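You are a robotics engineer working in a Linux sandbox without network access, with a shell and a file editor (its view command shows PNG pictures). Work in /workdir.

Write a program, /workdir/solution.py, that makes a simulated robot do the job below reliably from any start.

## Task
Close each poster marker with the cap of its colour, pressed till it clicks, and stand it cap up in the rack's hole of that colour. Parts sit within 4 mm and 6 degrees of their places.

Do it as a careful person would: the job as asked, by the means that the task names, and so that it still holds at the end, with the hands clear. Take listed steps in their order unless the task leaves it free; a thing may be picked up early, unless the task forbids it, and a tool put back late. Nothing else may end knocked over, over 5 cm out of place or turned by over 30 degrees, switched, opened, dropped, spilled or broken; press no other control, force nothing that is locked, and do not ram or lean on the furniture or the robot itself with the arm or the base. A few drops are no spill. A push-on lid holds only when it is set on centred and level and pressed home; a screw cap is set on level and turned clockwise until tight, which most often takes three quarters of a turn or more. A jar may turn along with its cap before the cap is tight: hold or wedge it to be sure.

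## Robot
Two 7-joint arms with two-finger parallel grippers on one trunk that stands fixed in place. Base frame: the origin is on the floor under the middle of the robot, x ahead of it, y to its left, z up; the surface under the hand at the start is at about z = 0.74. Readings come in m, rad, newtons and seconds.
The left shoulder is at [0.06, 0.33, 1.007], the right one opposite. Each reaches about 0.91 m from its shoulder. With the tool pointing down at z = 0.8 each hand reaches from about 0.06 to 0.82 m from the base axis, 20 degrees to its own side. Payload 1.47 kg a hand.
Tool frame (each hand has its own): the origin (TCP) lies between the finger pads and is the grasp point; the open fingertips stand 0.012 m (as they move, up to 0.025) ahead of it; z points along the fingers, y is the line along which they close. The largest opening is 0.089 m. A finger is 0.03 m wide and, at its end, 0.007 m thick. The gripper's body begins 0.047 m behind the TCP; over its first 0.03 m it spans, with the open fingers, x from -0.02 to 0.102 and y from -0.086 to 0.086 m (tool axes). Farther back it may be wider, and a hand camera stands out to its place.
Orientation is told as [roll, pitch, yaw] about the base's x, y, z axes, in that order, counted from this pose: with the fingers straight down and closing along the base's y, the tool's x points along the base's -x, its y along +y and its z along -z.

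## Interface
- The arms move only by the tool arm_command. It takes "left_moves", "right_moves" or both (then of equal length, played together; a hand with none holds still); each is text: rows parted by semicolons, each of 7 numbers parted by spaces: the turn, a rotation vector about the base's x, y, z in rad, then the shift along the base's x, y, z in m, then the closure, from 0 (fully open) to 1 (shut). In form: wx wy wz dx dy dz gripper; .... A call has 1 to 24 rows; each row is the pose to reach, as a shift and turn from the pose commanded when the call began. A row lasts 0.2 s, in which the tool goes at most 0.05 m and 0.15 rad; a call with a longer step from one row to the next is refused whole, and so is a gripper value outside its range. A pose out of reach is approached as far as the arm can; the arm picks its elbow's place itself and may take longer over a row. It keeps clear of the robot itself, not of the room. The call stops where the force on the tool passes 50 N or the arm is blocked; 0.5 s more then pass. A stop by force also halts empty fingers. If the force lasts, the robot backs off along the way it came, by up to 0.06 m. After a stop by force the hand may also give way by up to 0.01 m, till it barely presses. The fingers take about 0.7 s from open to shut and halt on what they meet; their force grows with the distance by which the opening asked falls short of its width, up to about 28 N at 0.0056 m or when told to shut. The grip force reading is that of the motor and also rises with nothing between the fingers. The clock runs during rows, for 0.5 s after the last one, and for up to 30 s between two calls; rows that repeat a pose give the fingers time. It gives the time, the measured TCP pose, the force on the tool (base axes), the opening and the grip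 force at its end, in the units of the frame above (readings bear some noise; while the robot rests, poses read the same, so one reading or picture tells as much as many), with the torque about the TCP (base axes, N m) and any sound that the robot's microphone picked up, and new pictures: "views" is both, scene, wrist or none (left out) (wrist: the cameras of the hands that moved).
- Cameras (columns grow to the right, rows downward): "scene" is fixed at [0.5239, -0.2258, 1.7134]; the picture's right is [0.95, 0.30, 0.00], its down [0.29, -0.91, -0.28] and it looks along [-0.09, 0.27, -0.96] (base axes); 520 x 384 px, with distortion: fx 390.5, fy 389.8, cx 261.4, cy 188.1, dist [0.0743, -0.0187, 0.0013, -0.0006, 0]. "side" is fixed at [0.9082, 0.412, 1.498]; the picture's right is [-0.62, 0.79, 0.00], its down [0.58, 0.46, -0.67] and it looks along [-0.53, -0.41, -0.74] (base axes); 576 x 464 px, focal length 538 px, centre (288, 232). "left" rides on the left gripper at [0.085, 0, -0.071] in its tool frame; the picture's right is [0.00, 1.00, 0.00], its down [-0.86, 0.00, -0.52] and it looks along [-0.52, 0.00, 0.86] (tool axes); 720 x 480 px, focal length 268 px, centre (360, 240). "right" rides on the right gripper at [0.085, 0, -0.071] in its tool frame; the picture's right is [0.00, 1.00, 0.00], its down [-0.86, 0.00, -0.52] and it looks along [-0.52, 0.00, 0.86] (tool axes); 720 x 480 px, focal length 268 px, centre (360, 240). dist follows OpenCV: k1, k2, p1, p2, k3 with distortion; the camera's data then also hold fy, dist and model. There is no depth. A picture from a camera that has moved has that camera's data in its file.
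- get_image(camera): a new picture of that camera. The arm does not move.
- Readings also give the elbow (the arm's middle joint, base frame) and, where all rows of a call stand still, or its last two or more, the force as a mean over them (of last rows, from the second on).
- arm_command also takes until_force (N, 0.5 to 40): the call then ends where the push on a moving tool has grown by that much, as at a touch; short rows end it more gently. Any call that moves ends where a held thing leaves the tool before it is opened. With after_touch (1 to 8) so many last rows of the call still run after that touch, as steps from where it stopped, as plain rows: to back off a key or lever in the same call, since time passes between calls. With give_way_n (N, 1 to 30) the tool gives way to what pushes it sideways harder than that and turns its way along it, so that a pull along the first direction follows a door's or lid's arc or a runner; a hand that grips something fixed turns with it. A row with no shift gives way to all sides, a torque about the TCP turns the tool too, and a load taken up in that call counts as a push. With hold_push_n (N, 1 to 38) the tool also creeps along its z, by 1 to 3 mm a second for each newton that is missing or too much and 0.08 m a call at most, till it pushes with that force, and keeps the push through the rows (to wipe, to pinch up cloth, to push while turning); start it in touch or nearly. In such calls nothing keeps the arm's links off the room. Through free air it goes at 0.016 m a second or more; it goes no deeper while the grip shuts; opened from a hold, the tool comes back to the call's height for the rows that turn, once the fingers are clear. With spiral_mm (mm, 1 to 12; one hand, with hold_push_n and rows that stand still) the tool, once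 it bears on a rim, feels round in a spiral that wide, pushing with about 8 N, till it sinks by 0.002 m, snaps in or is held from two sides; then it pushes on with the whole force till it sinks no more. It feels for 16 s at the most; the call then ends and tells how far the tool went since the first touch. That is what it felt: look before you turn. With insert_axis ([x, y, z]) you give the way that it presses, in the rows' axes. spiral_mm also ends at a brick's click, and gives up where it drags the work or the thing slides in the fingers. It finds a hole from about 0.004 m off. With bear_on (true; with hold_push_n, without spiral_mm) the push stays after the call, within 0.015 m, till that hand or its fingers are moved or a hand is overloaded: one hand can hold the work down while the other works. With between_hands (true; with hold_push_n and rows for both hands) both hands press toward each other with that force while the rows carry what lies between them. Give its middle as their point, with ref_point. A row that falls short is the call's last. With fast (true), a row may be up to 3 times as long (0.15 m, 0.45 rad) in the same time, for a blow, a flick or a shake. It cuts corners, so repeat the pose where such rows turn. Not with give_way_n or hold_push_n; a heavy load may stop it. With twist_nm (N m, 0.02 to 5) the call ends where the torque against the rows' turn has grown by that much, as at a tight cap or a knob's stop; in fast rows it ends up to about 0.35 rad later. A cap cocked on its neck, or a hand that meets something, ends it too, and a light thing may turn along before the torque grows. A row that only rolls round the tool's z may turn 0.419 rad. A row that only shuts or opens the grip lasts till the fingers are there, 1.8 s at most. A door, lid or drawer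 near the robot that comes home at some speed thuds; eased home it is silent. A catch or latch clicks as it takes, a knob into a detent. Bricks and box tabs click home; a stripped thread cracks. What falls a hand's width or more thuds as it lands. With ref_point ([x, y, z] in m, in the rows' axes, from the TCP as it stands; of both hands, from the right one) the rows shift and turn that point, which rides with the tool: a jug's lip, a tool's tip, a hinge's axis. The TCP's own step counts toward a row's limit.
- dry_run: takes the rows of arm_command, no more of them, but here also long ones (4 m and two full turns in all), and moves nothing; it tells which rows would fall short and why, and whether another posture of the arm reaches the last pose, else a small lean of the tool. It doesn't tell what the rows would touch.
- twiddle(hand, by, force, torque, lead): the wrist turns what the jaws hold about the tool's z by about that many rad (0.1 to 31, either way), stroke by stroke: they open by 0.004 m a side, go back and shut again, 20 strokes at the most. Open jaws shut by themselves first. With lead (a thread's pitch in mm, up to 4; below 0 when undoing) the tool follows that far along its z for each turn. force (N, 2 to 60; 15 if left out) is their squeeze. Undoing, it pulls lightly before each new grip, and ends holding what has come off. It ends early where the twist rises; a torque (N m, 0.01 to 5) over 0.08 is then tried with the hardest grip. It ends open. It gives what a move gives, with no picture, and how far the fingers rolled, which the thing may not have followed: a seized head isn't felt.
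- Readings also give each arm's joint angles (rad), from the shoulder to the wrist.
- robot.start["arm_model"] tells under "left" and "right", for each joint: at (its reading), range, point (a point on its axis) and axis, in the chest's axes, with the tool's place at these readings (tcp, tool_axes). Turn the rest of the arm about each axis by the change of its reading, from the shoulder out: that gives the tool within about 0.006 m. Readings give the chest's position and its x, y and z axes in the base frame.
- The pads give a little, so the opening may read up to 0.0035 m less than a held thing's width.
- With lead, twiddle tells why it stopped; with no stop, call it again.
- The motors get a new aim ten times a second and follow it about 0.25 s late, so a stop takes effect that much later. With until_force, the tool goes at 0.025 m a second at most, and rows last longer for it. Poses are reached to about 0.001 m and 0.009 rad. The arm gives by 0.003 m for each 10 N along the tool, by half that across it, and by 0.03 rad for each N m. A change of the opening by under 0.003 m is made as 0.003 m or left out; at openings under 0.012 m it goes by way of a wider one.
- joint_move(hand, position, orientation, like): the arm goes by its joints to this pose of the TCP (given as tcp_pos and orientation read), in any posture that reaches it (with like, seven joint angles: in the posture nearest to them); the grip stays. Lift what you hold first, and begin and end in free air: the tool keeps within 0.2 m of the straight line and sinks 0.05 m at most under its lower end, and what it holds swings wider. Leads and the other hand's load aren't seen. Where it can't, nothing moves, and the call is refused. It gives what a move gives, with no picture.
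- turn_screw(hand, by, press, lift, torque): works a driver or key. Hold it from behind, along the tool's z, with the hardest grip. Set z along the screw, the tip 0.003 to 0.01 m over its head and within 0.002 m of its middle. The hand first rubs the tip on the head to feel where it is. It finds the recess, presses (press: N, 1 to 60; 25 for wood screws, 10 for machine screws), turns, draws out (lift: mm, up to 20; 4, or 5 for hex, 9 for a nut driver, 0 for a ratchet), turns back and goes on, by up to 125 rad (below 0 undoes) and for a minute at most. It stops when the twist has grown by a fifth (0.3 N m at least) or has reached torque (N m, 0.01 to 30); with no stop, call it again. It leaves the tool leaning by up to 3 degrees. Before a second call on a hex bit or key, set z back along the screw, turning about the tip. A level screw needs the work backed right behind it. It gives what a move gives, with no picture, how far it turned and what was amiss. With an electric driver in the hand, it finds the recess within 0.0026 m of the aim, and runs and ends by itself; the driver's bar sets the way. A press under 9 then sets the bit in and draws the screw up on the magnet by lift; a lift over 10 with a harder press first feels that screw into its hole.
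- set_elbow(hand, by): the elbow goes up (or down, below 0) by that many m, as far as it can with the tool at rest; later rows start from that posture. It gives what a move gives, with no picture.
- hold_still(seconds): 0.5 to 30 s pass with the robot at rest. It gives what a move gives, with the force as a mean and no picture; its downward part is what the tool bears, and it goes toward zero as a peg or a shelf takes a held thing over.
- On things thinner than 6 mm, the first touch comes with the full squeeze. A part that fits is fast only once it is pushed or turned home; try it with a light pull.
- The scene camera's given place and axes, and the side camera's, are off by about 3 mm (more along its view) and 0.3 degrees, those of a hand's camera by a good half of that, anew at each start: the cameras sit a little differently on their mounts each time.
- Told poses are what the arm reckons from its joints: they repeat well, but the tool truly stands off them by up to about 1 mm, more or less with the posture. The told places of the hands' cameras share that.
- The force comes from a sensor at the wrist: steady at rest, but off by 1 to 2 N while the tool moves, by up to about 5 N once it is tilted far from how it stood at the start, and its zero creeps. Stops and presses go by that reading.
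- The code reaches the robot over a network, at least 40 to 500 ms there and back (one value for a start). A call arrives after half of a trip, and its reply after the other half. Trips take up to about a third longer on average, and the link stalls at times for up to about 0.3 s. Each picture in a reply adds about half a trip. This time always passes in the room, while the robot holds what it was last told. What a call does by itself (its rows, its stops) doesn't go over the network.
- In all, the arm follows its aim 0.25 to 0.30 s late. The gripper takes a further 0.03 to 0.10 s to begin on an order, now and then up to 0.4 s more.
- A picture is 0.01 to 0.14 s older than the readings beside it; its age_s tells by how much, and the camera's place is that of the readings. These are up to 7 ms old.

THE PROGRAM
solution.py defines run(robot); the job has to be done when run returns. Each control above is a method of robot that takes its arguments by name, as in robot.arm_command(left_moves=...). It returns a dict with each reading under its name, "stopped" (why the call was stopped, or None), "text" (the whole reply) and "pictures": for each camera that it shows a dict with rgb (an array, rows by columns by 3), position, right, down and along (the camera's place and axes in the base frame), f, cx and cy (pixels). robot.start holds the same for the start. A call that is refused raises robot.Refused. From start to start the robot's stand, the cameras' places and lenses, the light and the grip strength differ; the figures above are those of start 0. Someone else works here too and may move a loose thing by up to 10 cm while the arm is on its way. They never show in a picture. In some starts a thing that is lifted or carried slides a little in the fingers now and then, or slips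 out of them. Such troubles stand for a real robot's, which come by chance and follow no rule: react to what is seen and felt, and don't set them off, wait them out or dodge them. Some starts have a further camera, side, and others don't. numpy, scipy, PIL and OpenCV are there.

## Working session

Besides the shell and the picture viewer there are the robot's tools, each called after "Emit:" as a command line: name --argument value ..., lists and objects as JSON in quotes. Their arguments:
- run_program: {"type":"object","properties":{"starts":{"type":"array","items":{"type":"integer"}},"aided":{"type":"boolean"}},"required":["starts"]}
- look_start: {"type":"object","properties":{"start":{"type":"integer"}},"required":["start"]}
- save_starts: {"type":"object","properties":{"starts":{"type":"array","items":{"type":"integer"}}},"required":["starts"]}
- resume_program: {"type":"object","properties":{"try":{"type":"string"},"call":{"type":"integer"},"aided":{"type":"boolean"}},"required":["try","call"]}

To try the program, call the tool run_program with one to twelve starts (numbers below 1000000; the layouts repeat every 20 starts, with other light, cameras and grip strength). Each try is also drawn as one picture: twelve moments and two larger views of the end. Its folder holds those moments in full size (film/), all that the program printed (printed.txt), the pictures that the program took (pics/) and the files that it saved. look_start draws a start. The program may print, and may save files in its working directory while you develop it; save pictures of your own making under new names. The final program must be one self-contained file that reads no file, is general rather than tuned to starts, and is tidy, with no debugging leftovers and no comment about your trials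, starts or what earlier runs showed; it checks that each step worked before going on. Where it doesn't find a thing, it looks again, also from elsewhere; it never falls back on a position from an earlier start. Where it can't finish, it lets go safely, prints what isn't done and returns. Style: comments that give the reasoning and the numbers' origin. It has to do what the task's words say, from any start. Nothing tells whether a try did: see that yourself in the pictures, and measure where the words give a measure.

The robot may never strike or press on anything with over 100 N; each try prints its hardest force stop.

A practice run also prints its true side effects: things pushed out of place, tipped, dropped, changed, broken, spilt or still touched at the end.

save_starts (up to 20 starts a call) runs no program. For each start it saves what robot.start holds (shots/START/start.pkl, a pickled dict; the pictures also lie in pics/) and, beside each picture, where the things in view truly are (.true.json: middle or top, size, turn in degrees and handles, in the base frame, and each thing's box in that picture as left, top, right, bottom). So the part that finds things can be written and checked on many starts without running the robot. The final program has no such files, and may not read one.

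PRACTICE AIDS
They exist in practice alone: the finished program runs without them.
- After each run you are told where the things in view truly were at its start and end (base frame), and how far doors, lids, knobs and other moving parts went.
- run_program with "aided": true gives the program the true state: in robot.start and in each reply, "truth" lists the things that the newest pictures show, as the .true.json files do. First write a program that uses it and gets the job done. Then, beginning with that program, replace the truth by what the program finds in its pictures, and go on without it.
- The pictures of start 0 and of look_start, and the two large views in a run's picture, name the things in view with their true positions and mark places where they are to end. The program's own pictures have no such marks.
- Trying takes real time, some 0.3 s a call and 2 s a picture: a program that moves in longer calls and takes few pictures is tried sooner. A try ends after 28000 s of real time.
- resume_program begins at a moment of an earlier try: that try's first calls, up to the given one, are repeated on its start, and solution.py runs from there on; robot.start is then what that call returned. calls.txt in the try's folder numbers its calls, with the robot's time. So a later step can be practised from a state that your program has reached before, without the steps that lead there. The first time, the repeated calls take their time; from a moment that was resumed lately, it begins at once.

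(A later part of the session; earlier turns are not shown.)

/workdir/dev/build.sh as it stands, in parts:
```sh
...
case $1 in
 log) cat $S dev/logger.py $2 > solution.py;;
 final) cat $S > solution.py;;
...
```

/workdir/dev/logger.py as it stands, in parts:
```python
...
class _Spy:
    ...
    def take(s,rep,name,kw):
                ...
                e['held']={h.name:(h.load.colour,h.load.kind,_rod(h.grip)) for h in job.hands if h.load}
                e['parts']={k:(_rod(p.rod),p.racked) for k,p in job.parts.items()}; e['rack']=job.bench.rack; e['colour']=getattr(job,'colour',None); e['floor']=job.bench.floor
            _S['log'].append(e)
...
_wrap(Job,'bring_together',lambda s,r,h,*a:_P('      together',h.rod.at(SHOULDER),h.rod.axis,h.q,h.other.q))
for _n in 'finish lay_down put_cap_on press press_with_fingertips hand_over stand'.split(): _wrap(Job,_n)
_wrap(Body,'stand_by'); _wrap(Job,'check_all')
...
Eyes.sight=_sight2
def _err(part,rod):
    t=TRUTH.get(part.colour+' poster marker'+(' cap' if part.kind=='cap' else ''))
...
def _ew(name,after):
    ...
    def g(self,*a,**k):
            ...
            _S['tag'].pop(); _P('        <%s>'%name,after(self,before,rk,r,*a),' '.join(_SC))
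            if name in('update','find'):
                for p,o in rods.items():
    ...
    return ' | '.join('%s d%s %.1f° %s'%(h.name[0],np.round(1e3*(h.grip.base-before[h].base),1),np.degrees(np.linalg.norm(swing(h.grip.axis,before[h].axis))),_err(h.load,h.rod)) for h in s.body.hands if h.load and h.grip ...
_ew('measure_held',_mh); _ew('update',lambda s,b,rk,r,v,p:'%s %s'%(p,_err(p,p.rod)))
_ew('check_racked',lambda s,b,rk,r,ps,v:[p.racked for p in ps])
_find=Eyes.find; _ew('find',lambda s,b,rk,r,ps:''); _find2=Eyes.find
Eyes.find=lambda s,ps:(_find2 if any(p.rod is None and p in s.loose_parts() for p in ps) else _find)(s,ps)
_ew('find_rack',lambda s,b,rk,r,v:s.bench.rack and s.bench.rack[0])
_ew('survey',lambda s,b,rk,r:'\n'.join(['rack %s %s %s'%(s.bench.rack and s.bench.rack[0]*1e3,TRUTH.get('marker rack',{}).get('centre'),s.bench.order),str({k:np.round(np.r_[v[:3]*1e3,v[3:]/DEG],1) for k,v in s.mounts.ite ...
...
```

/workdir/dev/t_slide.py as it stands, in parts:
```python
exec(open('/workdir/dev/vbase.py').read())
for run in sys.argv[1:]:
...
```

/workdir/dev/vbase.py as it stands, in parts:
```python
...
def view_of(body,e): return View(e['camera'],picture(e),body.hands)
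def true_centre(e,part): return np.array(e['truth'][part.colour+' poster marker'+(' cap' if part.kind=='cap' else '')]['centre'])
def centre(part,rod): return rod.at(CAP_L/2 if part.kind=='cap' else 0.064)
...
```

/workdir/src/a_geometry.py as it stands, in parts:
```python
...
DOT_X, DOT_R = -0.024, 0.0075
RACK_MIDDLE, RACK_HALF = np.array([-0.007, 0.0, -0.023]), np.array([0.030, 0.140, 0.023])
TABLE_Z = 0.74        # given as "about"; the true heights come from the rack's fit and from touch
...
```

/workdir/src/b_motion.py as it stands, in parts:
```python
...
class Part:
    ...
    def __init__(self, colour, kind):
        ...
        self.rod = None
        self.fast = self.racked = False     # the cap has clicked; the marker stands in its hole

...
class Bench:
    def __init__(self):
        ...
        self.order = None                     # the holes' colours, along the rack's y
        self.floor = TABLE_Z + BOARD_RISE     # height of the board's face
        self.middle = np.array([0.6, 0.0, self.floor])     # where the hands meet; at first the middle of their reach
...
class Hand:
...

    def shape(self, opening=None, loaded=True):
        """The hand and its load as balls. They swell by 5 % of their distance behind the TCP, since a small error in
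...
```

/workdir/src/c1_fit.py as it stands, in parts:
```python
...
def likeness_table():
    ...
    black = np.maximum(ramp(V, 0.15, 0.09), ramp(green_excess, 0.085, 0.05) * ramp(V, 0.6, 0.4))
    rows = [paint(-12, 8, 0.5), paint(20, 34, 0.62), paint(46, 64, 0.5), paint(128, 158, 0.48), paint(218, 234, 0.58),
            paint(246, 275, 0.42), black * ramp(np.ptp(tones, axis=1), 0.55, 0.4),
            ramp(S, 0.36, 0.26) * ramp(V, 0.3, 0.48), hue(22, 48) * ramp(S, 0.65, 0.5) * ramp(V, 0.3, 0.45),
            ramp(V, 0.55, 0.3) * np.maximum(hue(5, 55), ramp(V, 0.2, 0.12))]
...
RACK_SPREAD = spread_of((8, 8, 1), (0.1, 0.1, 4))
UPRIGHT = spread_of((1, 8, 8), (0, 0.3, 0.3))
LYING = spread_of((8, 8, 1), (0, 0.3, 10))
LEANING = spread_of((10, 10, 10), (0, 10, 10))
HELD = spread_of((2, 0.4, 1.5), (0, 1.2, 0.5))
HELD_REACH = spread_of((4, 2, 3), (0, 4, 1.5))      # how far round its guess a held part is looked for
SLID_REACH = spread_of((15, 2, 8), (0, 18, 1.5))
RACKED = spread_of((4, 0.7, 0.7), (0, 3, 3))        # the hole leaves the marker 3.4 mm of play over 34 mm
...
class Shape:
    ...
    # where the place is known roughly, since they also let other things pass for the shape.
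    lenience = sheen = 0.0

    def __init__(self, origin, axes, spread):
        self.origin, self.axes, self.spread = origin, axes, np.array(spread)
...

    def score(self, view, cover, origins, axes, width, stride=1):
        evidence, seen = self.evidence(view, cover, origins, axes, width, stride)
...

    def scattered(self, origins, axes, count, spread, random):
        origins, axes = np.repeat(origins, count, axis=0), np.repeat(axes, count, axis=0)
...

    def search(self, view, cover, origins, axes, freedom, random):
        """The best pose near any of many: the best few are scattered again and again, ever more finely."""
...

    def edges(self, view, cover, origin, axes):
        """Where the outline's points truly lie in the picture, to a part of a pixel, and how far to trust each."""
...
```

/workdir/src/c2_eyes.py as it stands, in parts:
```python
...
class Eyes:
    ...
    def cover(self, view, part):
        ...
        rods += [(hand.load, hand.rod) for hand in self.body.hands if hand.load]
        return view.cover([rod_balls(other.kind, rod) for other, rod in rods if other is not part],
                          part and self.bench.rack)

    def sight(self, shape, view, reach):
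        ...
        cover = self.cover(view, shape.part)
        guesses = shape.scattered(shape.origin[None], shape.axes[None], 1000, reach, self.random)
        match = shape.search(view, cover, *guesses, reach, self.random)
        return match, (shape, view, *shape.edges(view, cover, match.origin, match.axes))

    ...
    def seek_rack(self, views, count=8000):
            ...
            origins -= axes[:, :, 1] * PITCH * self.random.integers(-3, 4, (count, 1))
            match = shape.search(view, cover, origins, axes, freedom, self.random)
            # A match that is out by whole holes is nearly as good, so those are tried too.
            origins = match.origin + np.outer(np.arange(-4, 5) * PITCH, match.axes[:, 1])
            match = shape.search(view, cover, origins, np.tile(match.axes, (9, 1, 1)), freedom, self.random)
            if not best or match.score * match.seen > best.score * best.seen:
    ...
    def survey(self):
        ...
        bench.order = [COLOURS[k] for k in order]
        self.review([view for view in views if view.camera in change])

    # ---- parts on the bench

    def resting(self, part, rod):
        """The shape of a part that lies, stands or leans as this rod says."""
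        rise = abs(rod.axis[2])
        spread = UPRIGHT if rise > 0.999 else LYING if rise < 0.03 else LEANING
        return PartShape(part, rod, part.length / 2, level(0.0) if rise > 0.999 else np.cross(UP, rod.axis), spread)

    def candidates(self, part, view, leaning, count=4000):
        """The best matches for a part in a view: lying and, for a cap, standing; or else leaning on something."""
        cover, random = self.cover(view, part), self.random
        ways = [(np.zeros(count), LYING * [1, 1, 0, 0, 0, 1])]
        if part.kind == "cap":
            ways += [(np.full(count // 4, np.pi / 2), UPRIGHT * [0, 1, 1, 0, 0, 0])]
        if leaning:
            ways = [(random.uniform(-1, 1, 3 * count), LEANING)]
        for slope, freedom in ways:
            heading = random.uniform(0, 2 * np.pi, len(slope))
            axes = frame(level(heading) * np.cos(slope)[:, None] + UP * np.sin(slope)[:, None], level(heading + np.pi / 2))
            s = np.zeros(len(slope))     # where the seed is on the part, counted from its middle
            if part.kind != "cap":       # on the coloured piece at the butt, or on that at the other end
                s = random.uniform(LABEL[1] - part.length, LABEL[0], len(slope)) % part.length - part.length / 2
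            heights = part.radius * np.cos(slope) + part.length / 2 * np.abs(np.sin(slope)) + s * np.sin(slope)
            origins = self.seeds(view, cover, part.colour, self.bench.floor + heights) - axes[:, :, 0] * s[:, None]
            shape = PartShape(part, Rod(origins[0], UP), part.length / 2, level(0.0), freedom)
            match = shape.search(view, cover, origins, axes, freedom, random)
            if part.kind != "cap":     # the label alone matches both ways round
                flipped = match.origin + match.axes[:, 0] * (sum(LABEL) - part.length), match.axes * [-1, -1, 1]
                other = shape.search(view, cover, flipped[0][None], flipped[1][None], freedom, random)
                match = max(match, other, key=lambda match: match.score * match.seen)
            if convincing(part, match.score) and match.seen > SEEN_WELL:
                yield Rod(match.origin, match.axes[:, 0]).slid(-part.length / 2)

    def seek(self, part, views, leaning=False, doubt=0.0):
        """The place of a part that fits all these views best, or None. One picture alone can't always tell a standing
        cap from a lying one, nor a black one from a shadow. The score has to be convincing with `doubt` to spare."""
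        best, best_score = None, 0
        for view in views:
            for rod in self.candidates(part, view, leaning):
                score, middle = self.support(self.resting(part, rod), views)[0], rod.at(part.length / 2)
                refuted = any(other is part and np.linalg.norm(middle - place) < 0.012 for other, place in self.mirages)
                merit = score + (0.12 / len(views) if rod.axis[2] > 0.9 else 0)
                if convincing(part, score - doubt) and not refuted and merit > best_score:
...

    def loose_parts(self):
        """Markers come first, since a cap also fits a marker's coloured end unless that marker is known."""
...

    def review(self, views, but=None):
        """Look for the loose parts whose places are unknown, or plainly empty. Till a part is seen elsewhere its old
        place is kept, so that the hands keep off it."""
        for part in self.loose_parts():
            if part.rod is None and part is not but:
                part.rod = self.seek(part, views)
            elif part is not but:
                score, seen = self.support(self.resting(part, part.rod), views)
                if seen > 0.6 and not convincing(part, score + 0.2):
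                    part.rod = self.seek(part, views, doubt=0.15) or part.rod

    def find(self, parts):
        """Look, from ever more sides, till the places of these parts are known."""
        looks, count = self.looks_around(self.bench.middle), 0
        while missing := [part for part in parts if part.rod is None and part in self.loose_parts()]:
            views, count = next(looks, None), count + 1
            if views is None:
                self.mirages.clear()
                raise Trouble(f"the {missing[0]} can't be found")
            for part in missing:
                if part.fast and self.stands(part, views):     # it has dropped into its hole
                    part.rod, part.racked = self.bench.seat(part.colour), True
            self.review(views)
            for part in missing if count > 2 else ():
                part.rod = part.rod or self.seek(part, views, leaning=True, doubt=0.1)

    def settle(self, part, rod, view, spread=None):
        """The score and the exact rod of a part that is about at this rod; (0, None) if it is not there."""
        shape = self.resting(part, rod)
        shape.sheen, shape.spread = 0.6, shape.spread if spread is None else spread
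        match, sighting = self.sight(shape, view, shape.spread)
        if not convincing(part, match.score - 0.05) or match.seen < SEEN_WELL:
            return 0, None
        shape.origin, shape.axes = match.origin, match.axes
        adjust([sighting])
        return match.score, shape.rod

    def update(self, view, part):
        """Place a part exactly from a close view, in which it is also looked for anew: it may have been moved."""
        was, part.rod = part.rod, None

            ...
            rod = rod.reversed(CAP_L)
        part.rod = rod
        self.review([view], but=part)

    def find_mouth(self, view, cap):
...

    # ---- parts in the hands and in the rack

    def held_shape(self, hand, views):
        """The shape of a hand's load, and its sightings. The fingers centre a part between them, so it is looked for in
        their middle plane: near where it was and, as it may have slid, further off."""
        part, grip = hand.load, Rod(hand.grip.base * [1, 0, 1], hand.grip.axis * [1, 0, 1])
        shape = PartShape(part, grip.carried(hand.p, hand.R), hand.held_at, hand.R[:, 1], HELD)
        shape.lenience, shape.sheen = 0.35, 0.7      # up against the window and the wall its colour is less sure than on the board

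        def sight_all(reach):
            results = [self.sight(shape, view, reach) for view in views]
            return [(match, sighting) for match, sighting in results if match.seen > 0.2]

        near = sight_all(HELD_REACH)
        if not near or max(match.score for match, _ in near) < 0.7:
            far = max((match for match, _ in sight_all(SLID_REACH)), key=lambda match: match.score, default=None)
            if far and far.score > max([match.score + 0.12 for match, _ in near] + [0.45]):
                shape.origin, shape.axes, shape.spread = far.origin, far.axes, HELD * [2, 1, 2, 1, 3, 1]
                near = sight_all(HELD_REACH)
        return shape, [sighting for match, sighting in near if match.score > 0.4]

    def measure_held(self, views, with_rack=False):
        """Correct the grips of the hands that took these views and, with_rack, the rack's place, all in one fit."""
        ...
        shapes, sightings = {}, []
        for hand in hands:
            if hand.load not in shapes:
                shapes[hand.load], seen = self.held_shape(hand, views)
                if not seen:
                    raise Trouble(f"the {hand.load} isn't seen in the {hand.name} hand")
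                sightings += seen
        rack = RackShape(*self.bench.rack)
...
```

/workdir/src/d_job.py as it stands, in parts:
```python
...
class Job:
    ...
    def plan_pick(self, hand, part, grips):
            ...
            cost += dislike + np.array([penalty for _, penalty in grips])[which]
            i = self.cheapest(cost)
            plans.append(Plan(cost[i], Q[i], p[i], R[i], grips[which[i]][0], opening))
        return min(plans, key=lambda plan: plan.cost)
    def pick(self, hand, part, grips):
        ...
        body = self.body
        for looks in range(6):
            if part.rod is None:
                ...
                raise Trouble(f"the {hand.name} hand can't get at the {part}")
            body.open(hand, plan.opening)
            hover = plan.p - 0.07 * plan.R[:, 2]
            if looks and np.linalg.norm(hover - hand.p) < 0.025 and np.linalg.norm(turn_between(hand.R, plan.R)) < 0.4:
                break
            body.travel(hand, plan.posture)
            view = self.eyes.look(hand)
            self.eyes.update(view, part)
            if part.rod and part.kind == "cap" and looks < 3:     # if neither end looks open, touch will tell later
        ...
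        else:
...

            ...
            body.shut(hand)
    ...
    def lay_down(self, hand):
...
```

View /tmp/m.png

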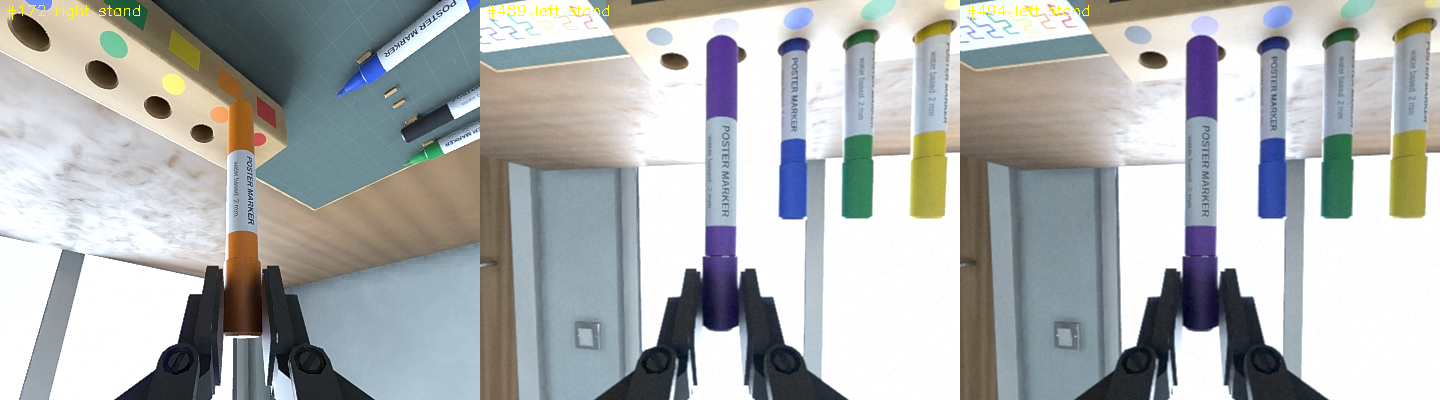

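```bash
cd /workdir && python - <<'E'
exec(open('/workdir/dev/ed.py').read())
# --- fit
sub(F,'''hue(22, 48) * ramp(S, 0.65, 0.5) * ramp(V, 0.3, 0.45),''','''np.maximum(wood, 0.8 * glare),''')
sub(F,'''    rows = [paint(-12''','''    wood, glare = hue(22, 48) * ramp(S, 0.65, 0.5) * ramp(V, 0.3, 0.45), ramp(V, 0.8, 0.9) * ramp(S, 0.3, 0.2)
    rows = [paint(-12''')
sub(F,'''UPRIGHT = spread_of((1, 8, 8), (0, 0.3, 0.3))
LYING = spread_of((8, 8, 1), (0, 0.3, 10))
LEANING = spread_of((10, 10, 10), (0, 10, 10))''','''UPRIGHT = spread_of((0, 8, 8), (0, 0, 0))
LYING = spread_of((8, 8, 0), (0, 0, 10))
LEANING = spread_of((6, 6, 6), (0, 6, 6))''')
sub(F,'SLID_REACH = spread_of((15, 2, 8), (0, 18, 1.5))','SLID_REACH = spread_of((15, 1, 10), (0, 30, 1))')
sub(F,'''    lenience = sheen = 0.0
''','''    lenience = sheen = 0.0
    hiding = 1.0     # how much a point that is out of sight counts against a pose
''')
between(F,'    def score(self','    def scattered','''    def score(self, looks, origins, axes, width, stride=1):
        """How well many poses fit all of the looks, each a view and its cover: a miss in one of them spoils it."""
        product = 1.0
        for view, cover in looks:
            evidence, seen = self.evidence(view, cover, origins, axes, width, stride)
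            product *= 0.02 + np.sum(evidence + 0.1 * self.hiding * ~seen, axis=1) / np.sum(seen + self.hiding * ~seen, axis=1)
        return product ** (1 / len(looks))

''')
between(F,'    def search(self','    def edges','''    def search(self, looks, origins, axes, freedom, random):
        """The best pose near any of many: the best few are scattered again and again, ever more finely. The match tells
        the score, and the share of the outline in sight, in the look where each is least."""
        score = np.concatenate([self.score(looks, origins[k:k + 2000], axes[k:k + 2000], 0.006, 3)
                                for k in range(0, len(origins), 2000)])
        for width, kept in ((0.005, 24), (0.0035, 12), (0.002, 8), (0.0012, 5), (0.0008, 4), (0.0008, 3)):
            if len(looks) > 1 and width < 0.002:     # two cameras don't agree more closely than this
                break
            best = np.argsort(-score)[:kept]
            spread = np.minimum(freedom, 0.8 * width * np.repeat([1, 1 / self.lever], 3))
            origins, axes = self.scattered(origins[best], axes[best], 200 // kept, spread, random)
            score = self.score(looks, origins, axes, width)
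        origin, axes = origins[score.argmax()], axes[score.argmax()]
        evidence, seen = np.concatenate([self.evidence(*look, origin[None], axes[None], 0.002) for look in looks], axis=1)
        return Match(np.min(evidence.sum(axis=1) / (seen.sum(axis=1) + 2)), seen.mean(axis=1).min(), origin, axes)

    def search_around(self, looks, reach, random, count=1000):
        return self.search(looks, *self.scattered(self.origin[None], self.axes[None], count, reach, random), reach, random)

''')
sub(A,'''RACK_MIDDLE, RACK_HALF''','''# Balls (x, y, z, radius) from a hole's mouth that take in its colour marks: the dot, and the patch on the rack's front.
COLOUR_MARKS = np.array([[DOT_X, 0, 0, 0.010], [-0.037, -0.007, -0.021, 0.012], [-0.037, 0.007, -0.021, 0.012]])
RACK_MIDDLE, RACK_HALF''')
sub(B,'''        self.fast = self.racked = False ''','''        self.sure = False                   # its rod was seen from more than one side
        self.fast = self.racked = False ''')
sub(B,'''        self.floor = TABLE_Z''','''        self.chocks = None                    # balls round the markers' first places, where low blocks stay behind
        self.floor = TABLE_Z''')
# --- eyes
sub(C,'''        return view.cover([rod_balls(other.kind, rod) for other, rod in rods if other is not part],
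                          part and self.bench.rack)
''','''        balls = [rod_balls(other.kind, rod) for other, rod in rods if other is not part]
        if part and part.fast:
            # Its outline is lost against the rack's marks of its own colour, so these are blotted out near the lens.
            marks = placed(COLOUR_MARKS, self.bench.mouth(part.colour), self.bench.rack[1])
            balls.append(0.15 * marks + 0.85 * np.r_[view.position, 0])
        return view.cover(balls, part and self.bench.rack)
''')
sub(C,'''        guesses = shape.scattered(shape.origin[None], shape.axes[None], 1000, reach, self.random)
        match = shape.search(view, cover, *guesses, reach, self.random)
''','''        match = shape.search_around([(view, cover)], reach, self.random)
''')
sub(C,'shape.search(view, cover, origins, axes, freedom, self.random)','shape.search([(view, cover)], origins, axes, freedom, self.random)')
sub(C,'shape.search(view, cover, origins, np.tile','shape.search([(view, cover)], origins, np.tile')
sub(C,'''        self.review([view for view in views if view.camera in change])
''','''        self.review([view for view in views if view.camera in change])
        markers = [part for part in bench.parts.values() if part.rod and part.kind == "marker"]
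        bench.chocks = np.vstack([rod_balls(part.kind, part.rod) for part in markers] + [np.zeros(4)])
        for part in bench.parts.values():
            part.sure = part.rod is not None
''')
between(C,'    def resting(','    def loose_parts','''    def resting(self, part, rod):
        """The shape of a part that lies, stands or leans as this rod says."""
        rise = abs(rod.axis[2])
        spread = UPRIGHT if rise > 0.999 else LYING if rise < 0.002 else LEANING
        return PartShape(part, rod, part.length / 2, level(0.0) if rise > 0.999 else np.cross(UP, rod.axis), spread)

    def candidates(self, part, view, thorough, count=4000):
        """The best match for a part in a view for each way in which it may rest: lying on the board or, for a cap,
        standing there; if thorough, also on the table beside the board or, for a marker, leaning on something."""
        look, random = (view, self.cover(view, part)), self.random
        ways = [(np.zeros(count), LYING, 0.0)]
        if part.kind == "cap":
            ways += [(np.full(count // 4, np.pi / 2), UPRIGHT, 0.0)]
        if thorough:
            ways += [(slope, freedom, -BOARD_RISE) for slope, freedom, _ in ways]
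        if thorough and part.kind != "cap":
            ways += [(random.uniform(-0.9, 0.9, 3 * count), LEANING, 0.0)]
        for slope, freedom, ground in ways:
            heading = random.uniform(0, 2 * np.pi, len(slope))
            axes = frame(level(heading) * np.cos(slope)[:, None] + UP * np.sin(slope)[:, None], level(heading + np.pi / 2))
            s = np.zeros(len(slope))     # where the seed is on the part, counted from its middle
            if part.kind != "cap":       # on the coloured piece at the butt, or on that at the other end
                s = random.uniform(LABEL[1] - part.length, LABEL[0], len(slope)) % part.length - part.length / 2
            heights = ground + part.radius * np.cos(slope) + part.length / 2 * np.abs(np.sin(slope)) + s * np.sin(slope)
            origins = self.seeds(*look, part.colour, self.bench.floor + heights) - axes[:, :, 0] * s[:, None]
            shape = PartShape(part, Rod(origins[0], UP), part.length / 2, level(0.0), freedom)
            match = shape.search([look], origins, axes, freedom, random)
            if part.kind != "cap":     # the label alone matches both ways round
                flipped = match.origin + match.axes[:, 0] * (sum(LABEL) - part.length), match.axes * [-1, -1, 1]
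                other = shape.search([look], flipped[0][None], flipped[1][None], freedom, random)
                match = max(match, other, key=lambda match: match.score * match.seen)
            if convincing(part, match.score) and match.seen > SEEN_WELL:
                yield Rod(match.origin, match.axes[:, 0]).slid(-part.length / 2)

    def seek(self, part, views, thorough=False, doubt=0.0):
        """The place of a part that fits all these views best, or None. One picture alone can't always tell a standing
        cap from a lying one, nor a black one from a shadow. The score has to be convincing with `doubt` to spare."""
        best, best_score = None, 0
        for view in views:
            for rod in self.candidates(part, view, thorough):
                score, middle = self.support(self.resting(part, rod), views)[0], rod.at(part.length / 2)
                refuted = any(other is part and np.linalg.norm(middle - place) < 0.012 for other, place in self.mirages)
                if convincing(part, score - doubt) and score > best_score and not refuted:
                    best, best_score = rod, score
            if best and convincing(part, best_score - 0.25):
                break
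        return best

''')
between(C,'    def review(','    # ---- parts in the hands','''    def review(self, views, but=None):
        """Look for the loose parts whose places are unknown, or plainly empty. Till a part is seen elsewhere its old
        place is kept, so that the hands keep off it."""
        for part in self.loose_parts():
            score, seen = self.support(self.resting(part, part.rod), views) if part.rod else (0.0, 1.0)
            if part is not but and seen > 0.6 and not convincing(part, score + 0.2):
                if rod := self.seek(part, views, doubt=0.15 if part.rod else 0.0):
                    part.rod, part.sure = rod, False

    def mouth_first(self, rod, views):
        """A cap's outline is the same both ways round. The end that a camera faces best is the mouth if the middle of
        that face is darker than its ring, as a closed end is evenly lit."""
        facing, view = max(((unit(view.position - rod.at(CAP_L / 2)) @ rod.axis, view) for view in views),
                           key=lambda pair: abs(pair[0]))
        spots = rod.at(CAP_L * (facing > 0)) + np.multiply.outer([0.002, 0.004, 0.0076], around(rod.axis, np.arange(12) * 30 * DEG))
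        light = tone(view.sample(view.project((spots - view.position) @ view.axes))).mean(axis=-1)
        hollow = np.median(light[2]) - np.percentile(light[:2], 15) > 0.25
        return rod if hollow == (facing < 0) else rod.reversed(CAP_L)

    def examine(self, part):
        """Look closely, from two sides, at where a part seems to be."""
        place = part.rod.at(part.length / 2)
        hand = min(self.body.hands, key=lambda hand: (hand.load is not None, -hand.side * place[1]))
        views = [view for heading in (-55, 55) for view in self.look_at(hand, place, heading, 25, 0.22)]
        if len(views) < 2:
            views += self.look_at(hand.other, place, 0, 25, 0.25) + [self.look()]
        part.rod, part.sure = self.seek(part, views, thorough=True), True
        if part.rod is None:
            self.mirages.append((part, place))
        elif part.kind == "cap" and part.rod.axis[2] < 0.5:
            part.rod = self.mouth_first(part.rod, views)
        self.review(views, but=part)

    def find(self, parts):
        """Look, from ever more sides, till the places of these parts are sure."""
        looks, count = self.looks_around(self.bench.middle), 0
        while wanted := [part for part in self.loose_parts() if part in parts and not (part.rod and part.sure)]:
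            if wanted[0].rod:
                self.examine(wanted[0])
                continue
            views, count = next(looks, None), count + 1
            if views is None:
                self.mirages.clear()
                raise Trouble(f"the {wanted[0]} can't be found")
            if wanted[0].fast and self.stands(wanted[0], views):     # it has dropped into its hole
                wanted[0].rod, wanted[0].racked = self.bench.seat(wanted[0].colour), True
            self.review(views)
            if wanted[0].rod is None and count > 1:
                wanted[0].rod, wanted[0].sure = self.seek(wanted[0], views, thorough=True), False

    def update(self, view, part):
        """Place a part exactly from a close view. If it is not where it was, it has to be examined anew."""
        shape, was = self.resting(part, part.rod), part.rod
        shape.sheen = 0.6
        match, sighting = self.sight(shape, view, 0.6 * shape.spread)
        adjust([sighting])
        part.sure = (convincing(part, match.score - 0.05) and match.seen > SEEN_WELL
                     and np.linalg.norm(match.origin - was.at(part.length / 2)) < 0.009)
        part.rod = shape.rod if part.sure else self.seek(part, [view]) or was
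        self.review([view], but=part)

''')
between(C,'    def held_shape(','    def measure_held','''    def held_shape(self, hand, views):
        """The shape of a hand's load, and its sightings. The fingers centre a part between them, so it is looked for in
        their middle plane. It is taken to have slid only if another pose fits clearly better in every view; for a cap
        that takes two views, since one leaves its depth and slant open."""
        part, grip = hand.load, Rod(hand.grip.base * [1, 0, 1], hand.grip.axis * [1, 0, 1])
        shape = PartShape(part, grip.carried(hand.p, hand.R), hand.held_at, hand.R[:, 1], HELD)
        shape.sheen, shape.hiding = 0.7, 0.25
        looks = [(view, self.cover(view, part)) for view in views if self.support(shape, [view])[1] > 0.17]
        if len(looks) > (part.kind == "cap"):
            near = shape.search_around(looks, 0.5 * HELD_REACH, self.random, 300)
            if near.score < 0.65:
                far = shape.search_around(looks, SLID_REACH * [1, 1, 1, 1, 2 if part.kind == "cap" else 1, 1], self.random, 4000)
                if far.score > max(near.score + 0.15, 0.4) and far.seen > 0.15:
                    shape.origin, shape.axes, shape.spread = far.origin, far.axes, HELD * [1.5, 1, 2, 1, 3, 1]
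        shape.lenience, shape.hiding = 0.35, 1.0     # against the window and the wall its colour is less sure
        results = [self.sight(shape, view, HELD_REACH) for view, _ in looks]
        return shape, [sighting for match, sighting in results if match.score > 0.4]

''')
sub(C,'''        for hand in hands:
            hand.grip = shapes[hand.load].rod.seen_from(hand.p, hand.R)
''','''        for hand in hands:
            rod = shapes[hand.load].rod
            if hand.load.kind == "cap" and rod.axis @ hand.rod.axis < np.cos(50 * DEG):
                rod = self.mouth_first(rod, views)
            hand.grip = rod.seen_from(hand.p, hand.R)
''')
# --- job
between(D,'        for looks in range(6):','        else:\n            raise Trouble(f"the place of the {part} doesn','''        for looks in range(5):
            looked = looks > 0 and part.sure
            self.eyes.find([part])
            plan = self.plan_pick(hand, part, grips)
            if not np.isfinite(plan.cost):
                raise Trouble(f"the {hand.name} hand can't get at the {part}")
            hover = plan.p - 0.07 * plan.R[:, 2]
            if looked and np.linalg.norm(hover - hand.p) < 0.025 and np.linalg.norm(turn_between(hand.R, plan.R)) < 0.4:
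                body.open(hand, plan.opening)
                break
            body.open(hand, plan.opening)
            body.travel(hand, plan.posture)
            self.eyes.update(self.eyes.look(hand), part)
''')
sub(D,'''            hover = plan.p - 0.07 * plan.R[:, 2]
            if looked and np.linalg.norm(hover - hand.p) < 0.025 and np.linalg.norm(turn_between(hand.R, plan.R)) < 0.4:
                body.open(hand, plan.opening)
                break
            body.open(hand, plan.opening)
''','''            body.open(hand, plan.opening)
            if looked and hand.is_near(plan.p - 0.07 * plan.R[:, 2], plan.R):
                break
''')
sub(D,'if looks and np.linalg.norm(plan.p - hand.p) < 0.025 and np.linalg.norm(turn_between(hand.R, plan.R)) < 0.4:','if looks and hand.is_near(plan.p, plan.R):')
sub(B,'''    def shape(self, opening''','''    def is_near(self, p, R):
        """Whether a pose is so near that a straight move there needs no check."""
        return np.linalg.norm(p - self.p) < 0.025 and np.linalg.norm(turn_between(self.R, R)) < 0.4

    def shape(self, opening''')
sub(D,'rod, part.rod = part.rod, None','part.sure = False')
sub(D,'''            part.rod = rod
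            self.eyes.update(self.eyes.look(hand), part)
''','')
sub(D,'hand.load, hand.grip = part, plan.grip','hand.load, hand.grip, part.rod = part, plan.grip, None')
between(D,'        # Where the grip doesn\'t allow','        p, R = tool_for(hand.grip, rods','''        # Where the grip lets the part neither lie flat nor stand, its lower end is set on the board, and it tips over.
        slope = random.choice([0, 0, 0, 0, -20, 20, -40, 40, -55, 55, 90 * (part.kind == "cap")], (count, 1)) * DEG
        heading = random.uniform(0, 2 * np.pi, count)
        axis = level(heading) * np.cos(slope) + UP * np.sin(slope)
        height = 0.006 + part.radius * np.cos(slope) + part.length / 2 * np.abs(np.sin(slope))
        rods = Rod(spots + UP * height - axis * part.length / 2, axis)
''')
between(D,'        around_it = self','        i = self.cheapest(cost)\n        if not np.isfinite(cost[i]):','''        balls = placed(rod_balls(part.kind, hand.grip), p, R)
        around_it = np.minimum(self.bench.gap(balls), ball_gap(balls, self.bench.chocks))
        cost += 3 * (np.abs(slope[:, 0]) % (90 * DEG)) + 40 * np.maximum(0.03 - around_it, 0)
        cost += 3 * np.abs(spots[:, 1] - self.bench.middle[1])
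''')
sub(D,'''        rod = hand.rod
        body.open(hand, PASSING)
        body.back_off(hand, 0.06)
        part.rod = rod
        self.eyes.update(self.eyes.look(hand), part)
''','''        part.rod, part.sure = hand.rod, False
        self.let_go(hand)
''')
sub(D,'''                    if not hand.load:
                        self.eyes.find([part])
''','''                    if not hand.load:
''')
sub(D,'MARKER_L + 0.005)','MARKER_L + 0.007)'); sub(D,'SHOULDER + 0.010), R, touch','SHOULDER + 0.012), R, touch')
sub(D,'''            aim = marker.at(MARKER_L + 0.007)
''','''            aim = marker.at(MARKER_L + 0.007)     # near enough for the holder's camera to see the cap's mouth
''')
L='dev/logger.py'
sub(L,"if name in('update','find'):","if name in('update','find','examine'):")
sub(L,"any(p.rod is None and p in s.loose_parts()","any(not(p.rod and p.sure) and p in s.loose_parts()")
sub(L,"_ew('find_rack'","_ew('examine',lambda s,b,rk,r,p:'%s %s %s truth %s'%(p,_err(p,p.rod),p.rod and p.rod.axis,[TRUTH.get(p.colour+' poster marker'+(' cap' if p.kind=='cap' else ''),{}).get(k) for k in('yaw','tilt')]))\n_ew('find_rack'")
sub(L,"_ew('update',lambda s,b,rk,r,v,p:'%s %s'%(p,_err(p,p.rod)))","_ew('update',lambda s,b,rk,r,v,p:'%s %s %s'%(p,_err(p,p.rod),'' if p.sure else 'UNSURE'))")
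sub(L,"def _err(part,rod):","""_sa=Shape.search_around
def _sa2(self,looks,reach,random,count=1000):
    r=_sa(self,looks,reach,random,count)
    if count!=1000: _SC.append('[%s%d %.2f/%.2f]'%('N' if count<1000 else 'F',len(looks),r.score,r.seen))
    return r
Shape.search_around=_sa2
def _err(part,rod):""")
sub(L,"e['floor']=job.bench.floor","e['floor']=job.bench.floor; e['mounts']=dict(job.eyes.mounts)")
E
sh dev/build.sh log
cat > dev/t_held.py <<'E'
"""replay measure_held on logged looks; PERT=mm,deg perturbs the believed grip"""
exec(open('/workdir/dev/vbase.py').read())
import re
_sa=Shape.search_around; SC=[]
def _sa2(self,looks,reach,random,count=1000):
    r=_sa(self,looks,reach,random,count); SC.append('%s%s%.2f/%.2f'%({300:'N',1000:looks[0][0].camera[0]}.get(count,'F'),len(looks) if count!=1000 else '',r.score,r.seen)); return r
Shape.search_around=_sa2
rng=np.random.default_rng(1); PM,PD=map(float,os.environ.get('PERT','0,0').split(',')); LIM=float(os.environ.get('LIM',3))
def mounts(run,e):
    if 'mounts' in e: return e['mounts']
    m=re.search(r"\{'scene'.*\}",open(f'/workdir/runs/{run}/notes.txt').read())
    return {k:v*np.r_[[.001]*3,[DEG]*3] for k,v in eval(m[0].replace('array','np.array')).items()} if m else {}
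for run in sys.argv[1:]:
    run,_,rg=run.partition(':'); lo,hi=map(int,(rg or '0-9999').split('-')); d=load(run); L=d['log']; ER={}
    for i,e in enumerate(L):
        tag=e['tag'].split('/')[-1]
        if not lo<=e['n']<=hi or not e.get('held') or not re.search(os.environ.get('TAG','.'),tag): continue
        if tag=='stand' and e['camera'] in e['held']: es=[e]
        elif tag in('put_cap_on','finish','hand_over','press_with_fingertips') and e['camera']=='left' and i+1<len(L) and L[i+1]['camera']=='right' and L[i+1]['n']==e['n']+1: es=L[i:i+2]
        else: continue
        body,bench=state(d,e); eyes=Eyes(body,bench); eyes.mounts=mounts(run,e); V=[eyes.view(x['camera'],picture(x)) for x in es]; SC.clear(); a0={h:h.rod.axis for h in body.hands if h.load}
        for h in body.hands:
            if h.load and (PM or PD):
                s=h.held_at; ax=turn([0,rng.choice([-1,1])*PD*DEG,0])@h.grip.axis; h.grip=Rod(h.grip.at(s)+rng.choice([-1,1])*PM*1e-3*ax-ax*s,ax)
        try: eyes.measure_held(V,tag=='stand')
        except Trouble as t: print(run[-2:],e['n'],t,*SC); continue
        out=[];bad=False
        for h in {h.load:h for h in body.hands if h.load and any(v.hand is h for v in V)}.values():
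            err=(centre(h.load,h.rod)-true_centre(es[-1],h.load))*1e3; n=np.linalg.norm(err); ER.setdefault(tag[:5]+' '+h.load.kind,[]).append(n); bad|=n>LIM
            out.append('%s %s %.0f°'%(h.load,np.round(err,1),np.degrees(np.linalg.norm(swing(a0[h],h.rod.axis)))))
        if bad or os.environ.get('ALL'): print(run[-2:],e['n'],tag[:5],*out,*SC)
    print(run,{k:np.round(np.percentile(v,[50,90,100]),1).tolist() for k,v in ER.items()})
E
python dev/t_held.py 013_start21 013_start22:0-124 013_start22:198-199 013_start22:266-490 | cut -c1-230
```

```text
21 52 put_c red cap [-2.7 -1.4 -1.4] 0° red marker [ 0.8  0.7 -0. ] 0° l0.92/0.53 N20.74/0.66 l0.94/0.65 r0.74/0.81
21 329 stand green closed marker [ 1.5  0.8 -2.5] 0° N10.60/0.90 F10.65/0.92 r0.64/0.80 r0.94/0.82
21 531 put_c black marker [ 0.4  1.3 -1.7] 0° black cap [-8.1  7.  -0.1] 0° N20.38/0.17 F20.36/0.17 l0.41/0.19 r0.75/0.85 N10.54/0.75 F10.57/0.89 l0.58/0.79
21 534 put_c black marker [ 0.3  1.2 -1.5] 0° black cap [-7.6  8.3 -3.9] 0° N20.36/0.47 F20.42/0.34 l0.36/0.55 r0.69/0.85 N10.57/0.75 F10.57/0.88 l0.55/0.74
21 574 stand black closed marker [ 2.3  2.2 -3.5] 1° N10.65/0.90 r0.75/0.79 r0.87/0.66
013_start21 {'put_c cap': [1.1, 7.0, 11.9], 'put_c marker': [1.2, 1.9, 2.2], 'finis closed': [1.8, 2.4, 2.5], 'stand closed': [1.0, 2.9, 4.7], 'hand_ closed': [1.5, 1.9, 2.1]}
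22 55 put_c black marker [-0.3 -0.1 -2.2] 0° black cap [-5.1  1.5 -2. ] 1° N20.66/0.30 l0.57/0.36 r0.66/0.74 N20.58/0.67 F20.60/0.67 l0.59/0.85 r0.83/0.65
013_start22 {'put_c marker': [2.1, 2.2, 2.2], 'put_c cap': [2.9, 5.1, 5.7], 'finis closed': [1.7, 1.7, 1.7], 'stand closed': [1.9, 2.1, 2.2]}
22 198 put_c purple cap [ 2.4 -2.   4. ] 0° purple marker [ 0.4 -0.2  0.1] 1° l0.73/0.38 N20.78/0.61 l0.87/0.62 r0.79/0.77
013_start22 {'put_c cap': [5.0, 5.0, 5.0], 'put_c marker': [0.4, 0.4, 0.4]}
013_start22 {'put_c marker': [1.5, 1.6, 1.7], 'put_c cap': [1.3, 2.4, 2.7], 'finis closed': [1.3, 2.0, 2.1], 'hand_ closed': [1.2, 2.0, 2.2], 'stand closed': [1.9, 2.3, 2.4]}
```

```bash
cd /workdir && (PERT=8,15 LIM=4 python dev/t_held.py 013_start21:0-527 | cut -c1-200 > /tmp/o1 &  PERT=4,6 LIM=4 python dev/t_held.py 013_start21:0-527 | cut -c1-200 > /tmp/o2; wait); tail -22 /tmp/o1; echo; tail -12 /tmp/o2
```

```text
21 52 put_c red cap [-0.6  1.9  4.1] 15° red marker [1.3 0.9 0.1] 0° l0.87/0.40 N20.55/0.72 F20.73/0.66 l0.92/0.64 r0.73/0.81
21 88 stand red closed marker [-7.7 -0.6 -1.2] 13° N10.66/0.63 l0.68/0.64 l0.85/0.86
21 90 stand red closed marker [ 4.3  1.1 -4.9] 2° N10.59/0.91 F10.75/0.92 l0.75/0.82 l0.89/0.96
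21 124 put_c orange marker [ 0.2  1.4 -1. ] 0° orange cap [ 0.7 -1.3  4.5] 15° r0.78/0.40 N20.25/0.75 F20.69/0.59 l0.75/0.74 r0.70/0.59
21 127 put_c orange marker [-0.5  1.1 -1. ] 0° orange cap [2.4 0.3 5.9] 15° r0.61/0.38 N20.56/0.50 F20.69/0.60 l0.75/0.73 r0.72/0.60
21 174 stand orange closed marker [ 2.3  2.4 -4.5] 4° N10.70/0.92 r0.74/0.86 r0.92/0.34
21 291 put_c green marker [-0.   1.5 -1.4] 0° green cap [4.2 1.7 6.1] 15° r0.89/0.85 N20.56/0.62 F20.74/0.62 l0.77/0.73 r0.85/0.58
21 327 stand green closed marker [ 6.8  0.2 -7.5] 3° N10.55/0.64 F10.74/0.71 r0.72/0.61 r0.89/0.74
21 368 put_c blue marker [ 0.3  0.5 -1.3] 0° blue cap [ 0.5 -0.2  5. ] 15° r0.86/0.85 N20.53/0.52 F20.73/0.59 l0.77/0.77 r0.82/0.57
21 405 stand blue closed marker [-1.3 -0.8  4.9] 5° N10.76/0.76 r0.79/0.66 r0.87/0.78
21 441 put_c purple cap [0.7 2.  4.3] 16° purple marker [-0.   1.3 -0.5] 0° l0.82/0.34 N20.41/0.77 F20.74/0.61 l0.88/0.61 r0.73/0.74
013_start21 {'put_c cap': [3.5, 6.0, 7.6], 'put_c marker': [1.6, 2.0, 2.5], 'finis closed': [1.8, 2.5, 2.7], 'stand closed': [3.7, 7.6, 10.2], 'hand_ closed': [1.5, 1.6, 1.7]}

21 124 put_c orange marker [-0.2  0.8 -0.3] 1° orange cap [ 0.1 -1.8  5. ] 6° r0.70/0.34 N20.66/0.61 l0.78/0.73 r0.71/0.60
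013_start21 {'put_c cap': [1.6, 3.2, 5.3], 'put_c marker': [1.3, 1.8, 2.0], 'finis closed': [1.6, 2.6, 3.3], 'stand closed': [2.4, 3.5, 3.6], 'hand_ closed': [1.2, 1.6, 1.6]}
```

```bash
cd /workdir && cat > dev/x_drop.py <<'E'

# ======== development only: drop things on purpose, to practise the recovery
_done=set(); _rg=np.random.default_rng()
def _drop(job,hand):
    b=job.body; _P('DROPPING',hand.load,hand.p); hand.closure=0.7; b.play({hand:np.zeros((2,6))}); b.shut(hand)
_poc=Job.put_cap_on; _st=Job.stand
def _poc2(s,holder,capper):
    if s.colour not in _done:
        r=_rg.uniform()
        if r<0.55:
            _done.add(s.colour); s.body.glide(capper,capper.p+[0.02,0,0],turn(level(_rg.uniform(0,6.3))*0.3)@capper.R); _drop(s,capper)
        if r<0.7: _done.add(s.colour); _drop(s,holder)
    return _poc(s,holder,capper)
def _st2(s,hand):
    if s.colour not in _done:
        _done.add(s.colour)
        if _rg.uniform()<0.5: s.body.travel(hand,s.plan_stand(hand,hand.grip).posture)
        _drop(s,hand)
    return _st(s,hand)
Job.put_cap_on=_poc2; Job.stand=_st2
E
sh dev/build.sh log dev/x_drop.py && echo ok
```

```text
ok
```

Emit:
run_program --starts '[23,24]' --aided true

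```text
start 23: the program ran to its end; ended at 1338 s after 889 calls; force stops 0; side effects: none; picture: runs/014_start23/film.png
truly, at the start (base frame, m): red poster marker middle [0.594, -0.219, 0.757], turned 90.0 degrees; orange poster marker middle [0.594, 0.256, 0.757], turned 90.0 degrees; yellow poster marker middle [0.594, -0.119, 0.757], turned 90.0 degrees; green poster marker middle [0.594, 0.348, 0.757], turned 90.0 degrees; blue poster marker middle [0.594, 0.21, 0.757], turned 90.0 degrees; purple poster marker middle [0.576, -0.169, 0.757], turned 90.0 degrees; black poster marker middle [0.576, 0.302, 0.757], turned 90.0 degrees; red poster marker cap middle [0.54, 0.086, 0.766], turned 90.0 degrees; orange poster marker cap middle [0.595, -0.022, 0.766], turned 90.0 degrees; yellow poster marker cap middle [0.595, 0.122, 0.766], turned 90.0 degrees; green poster marker cap middle [0.54, 0.014, 0.766], turned 90.0 degrees; blue poster marker cap middle [0.54, -0.058, 0.766], turned 90.0 degrees; purple poster marker cap middle [0.54, 0.158, 0.766], turned 90.0 degrees; black poster marker cap middle [0.595, 0.05, 0.766], turned 90.0 degrees
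truly, at the end (base frame, m): red poster marker middle [0.734, 0.164, 0.825], turned -138.0 degrees; orange poster marker middle [0.594, 0.255, 0.757], turned 90.0 degrees; yellow poster marker middle [0.735, 0.087, 0.825], turned -176.0 degrees; green poster marker middle [0.735, 0.049, 0.825], turned -125.0 degrees; blue poster marker middle [0.734, 0.012, 0.825], turned -36.0 degrees; purple poster marker middle [0.735, -0.026, 0.825], turned -168.0 degrees; black poster marker middle [0.578, 0.271, 0.757], turned -90.0 degrees; red poster marker cap middle [0.734, 0.164, 0.882], turned -145.0 degrees; orange poster marker cap middle [0.595, -0.022, 0.766], turned 90.0 degrees; yellow poster marker cap middle [0.735, 0.087, 0.882], turned 102.0 degrees; green poster marker cap middle [0.735, 0.049, 0.882], turned -14.0 degrees; blue poster marker cap middle [0.734, 0.012, 0.882], turned 38.0 degrees; purple poster marker cap middle [0.735, -0.026, 0.882], turned -18.0 degrees; black poster marker cap middle [0.564, 0.026, 0.758], turned -177.0 degrees
Setback: the blue cap slipped out of the fingers.
Setback: the left hand can't get at the blue cap.
Setback: the left hand can't get at the blue cap.
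Setback: the left hand can't get at the blue cap.
Setback: the purple closed marker slipped out of the fingers.
Setback: the left hand can't get at the purple closed marker.
Setback: the left hand can't get at the purple closed marker.
Setback: the left hand can't get at the purple closed marker.
Setback: the right arm fell short: out of reach.
Setback: the green closed marker has shifted in the fingers.
Setback: the right hand can't reach the green hole.
Setback: the right arm fell short: out of reach.
Setback: no free way for the right arm.
Setback: the black marker slipped out of the fingers.
Setback: the left hand can't get at the black marker.
Setback: the left hand can't get at the black marker.
Setback: the yellow cap slipped out of the fingers.
Setback: the left hand can't get at the orange marker.
Setback: the left hand can't get at the orange marker.
Setback: the left hand can't get at the orange marker.
Setback: the left hand can't get at the orange marker.
Setback: the red closed marker slipped out of the fingers.
Setback: the blue cap doesn't go on.
Setback: the blue cap doesn't go on.
Setback: the blue cap doesn't go on.
Setback: the left hand can't get at the black marker.
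Setback: the left hand can't get at the black marker.
Setback: the left hand can't get at the black marker.
Setback: the left hand can't get at the black marker.
Setback: the left hand can't get at the orange marker.
Setback: the left hand can't get at the orange marker.
Setback: the left hand can't get at the orange marker.
Setback: the left hand can't get at the orange marker.
Setback: the left hand can't get at the black marker.
Setback: the left hand can't get at the black marker.
Setback: the left hand can't get at the black marker.
Setback: the left hand can't get at the black marker.
Setback: the left hand can't get at the orange marker.
Setback: the left hand can't get at the orange marker.
Setback: the left hand can't get at the orange marker.
Setback: the left hand can't get at the orange marker.
Not done: orange, black.

start 24: the program ran to its end; ended at 1772 s after 1113 calls; force stops 0; side effects: none; picture: runs/014_start24/film.png
truly, at the start (base frame, m): red poster marker middle [0.544, -0.319, 0.757], turned 90.0 degrees; orange poster marker middle [0.544, 0.156, 0.757], turned 90.0 degrees; yellow poster marker middle [0.544, -0.219, 0.757], turned 90.0 degrees; green poster marker middle [0.544, 0.248, 0.757], turned 90.0 degrees; blue poster marker middle [0.544, 0.11, 0.757], turned 90.0 degrees; purple poster marker middle [0.526, -0.269, 0.757], turned 90.0 degrees; black poster marker middle [0.526, 0.202, 0.757], turned 90.0 degrees; red poster marker cap middle [0.49, -0.014, 0.766], turned 90.0 degrees; orange poster marker cap middle [0.545, -0.122, 0.766], turned 90.0 degrees; yellow poster marker cap middle [0.545, 0.022, 0.766], turned 90.0 degrees; green poster marker cap middle [0.49, -0.086, 0.766],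 turned 90.0 degrees; blue poster marker cap middle [0.49, -0.158, 0.766], turned 90.0 degrees; purple poster marker cap middle [0.49, 0.058, 0.766], turned 90.0 degrees; black poster marker cap middle [0.545, -0.05, 0.766], turned 90.0 degrees; marker work board middle [0.59, -0.05, 0.746], turned -90.0 degrees; marker rack middle [0.678, -0.05, 0.772], turned -90.0 degrees
truly, at the end (base frame, m): red poster marker middle [0.636, 0.081, 0.757], turned 177.0 degrees; orange poster marker middle [0.684, 0.026, 0.825], turned -10.0 degrees; yellow poster marker middle [0.496, 0.084, 0.757], turned 152.0 degrees; green poster marker middle [0.684, -0.05, 0.825], turned 173.0 degrees; blue poster marker middle [0.685, -0.088, 0.825], turned 170.0 degrees; purple poster marker middle [0.685, -0.126, 0.825], turned 12.0 degrees; black poster marker middle [0.684, -0.164, 0.825], turned 11.0 degrees; red poster marker cap middle [0.639, 0.138, 0.758], turned 175.0 degrees; orange poster marker cap middle [0.684, 0.026, 0.882], turned -67.0 degrees; yellow poster marker cap middle [0.522, 0.134, 0.758], turned -27.0 degrees; green poster marker cap middle [0.684, -0.05, 0.882], turned -24.0 degrees; blue poster marker cap middle [0.685, -0.088, 0.882], turned 111.0 degrees; purple poster marker cap middle [0.685, -0.126, 0.882], turned 23.0 degrees; black poster marker cap middle [0.684, -0.164, 0.882], turned -158.0 degrees
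Setback: the yellow closed marker slipped out of the fingers.
Setback: the left hand can't get at the yellow closed marker.
Setback: the left hand can't get at the yellow closed marker.
Setback: the left hand can't get at the yellow closed marker.
Setback: the orange cap slipped out of the fingers.
Setback: the green cap slipped out of the fingers.
Setback: the red closed marker slipped out of the fingers.
Setback: the red closed marker can't be found.
Setback: the red closed marker can't be found.
Setback: the red closed marker can't be found.
Setback: the blue cap slipped out of the fingers.
Setback: the purple cap slipped out of the fingers.
Setback: the black cap slipped out of the fingers.
Setback: no place where both hands can reach the black marker.
Setback: no place where both hands can reach the black marker.
Setback: the black cap isn't seen in the left hand.
Setback: the black marker or its cap has shifted in the fingers.
Setback: the black marker or its cap has shifted in the fingers.
Setback: the black marker slipped out of the fingers.
Setback: the black marker or its cap has shifted in the fingers.
Setback: the left hand can't get at the yellow closed marker.
Setback: the left hand can't get at the yellow closed marker.
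Setback: the left hand can't get at the yellow closed marker.
Setback: the left hand can't get at the yellow closed marker.
Setback: the red closed marker can't be found.
Setback: the left hand can't get at the red closed marker.
Setback: the left hand can't get at the red closed marker.
Setback: the left hand can't get at the red closed marker.
Setback: the left hand can't get at the yellow closed marker.
Setback: the left hand can't get at the yellow closed marker.
Setback: the left hand can't get at the yellow closed marker.
Setback: the left hand can't get at the yellow closed marker.
Setback: the left hand can't get at the red closed marker.
Setback: the left hand can't get at the red closed marker.
Setback: the left hand can't get at the red closed marker.
Setback: the left hand can't get at the red closed marker.
Setback: the black cap isn't seen in the left hand.
Not done: red, yellow.
```

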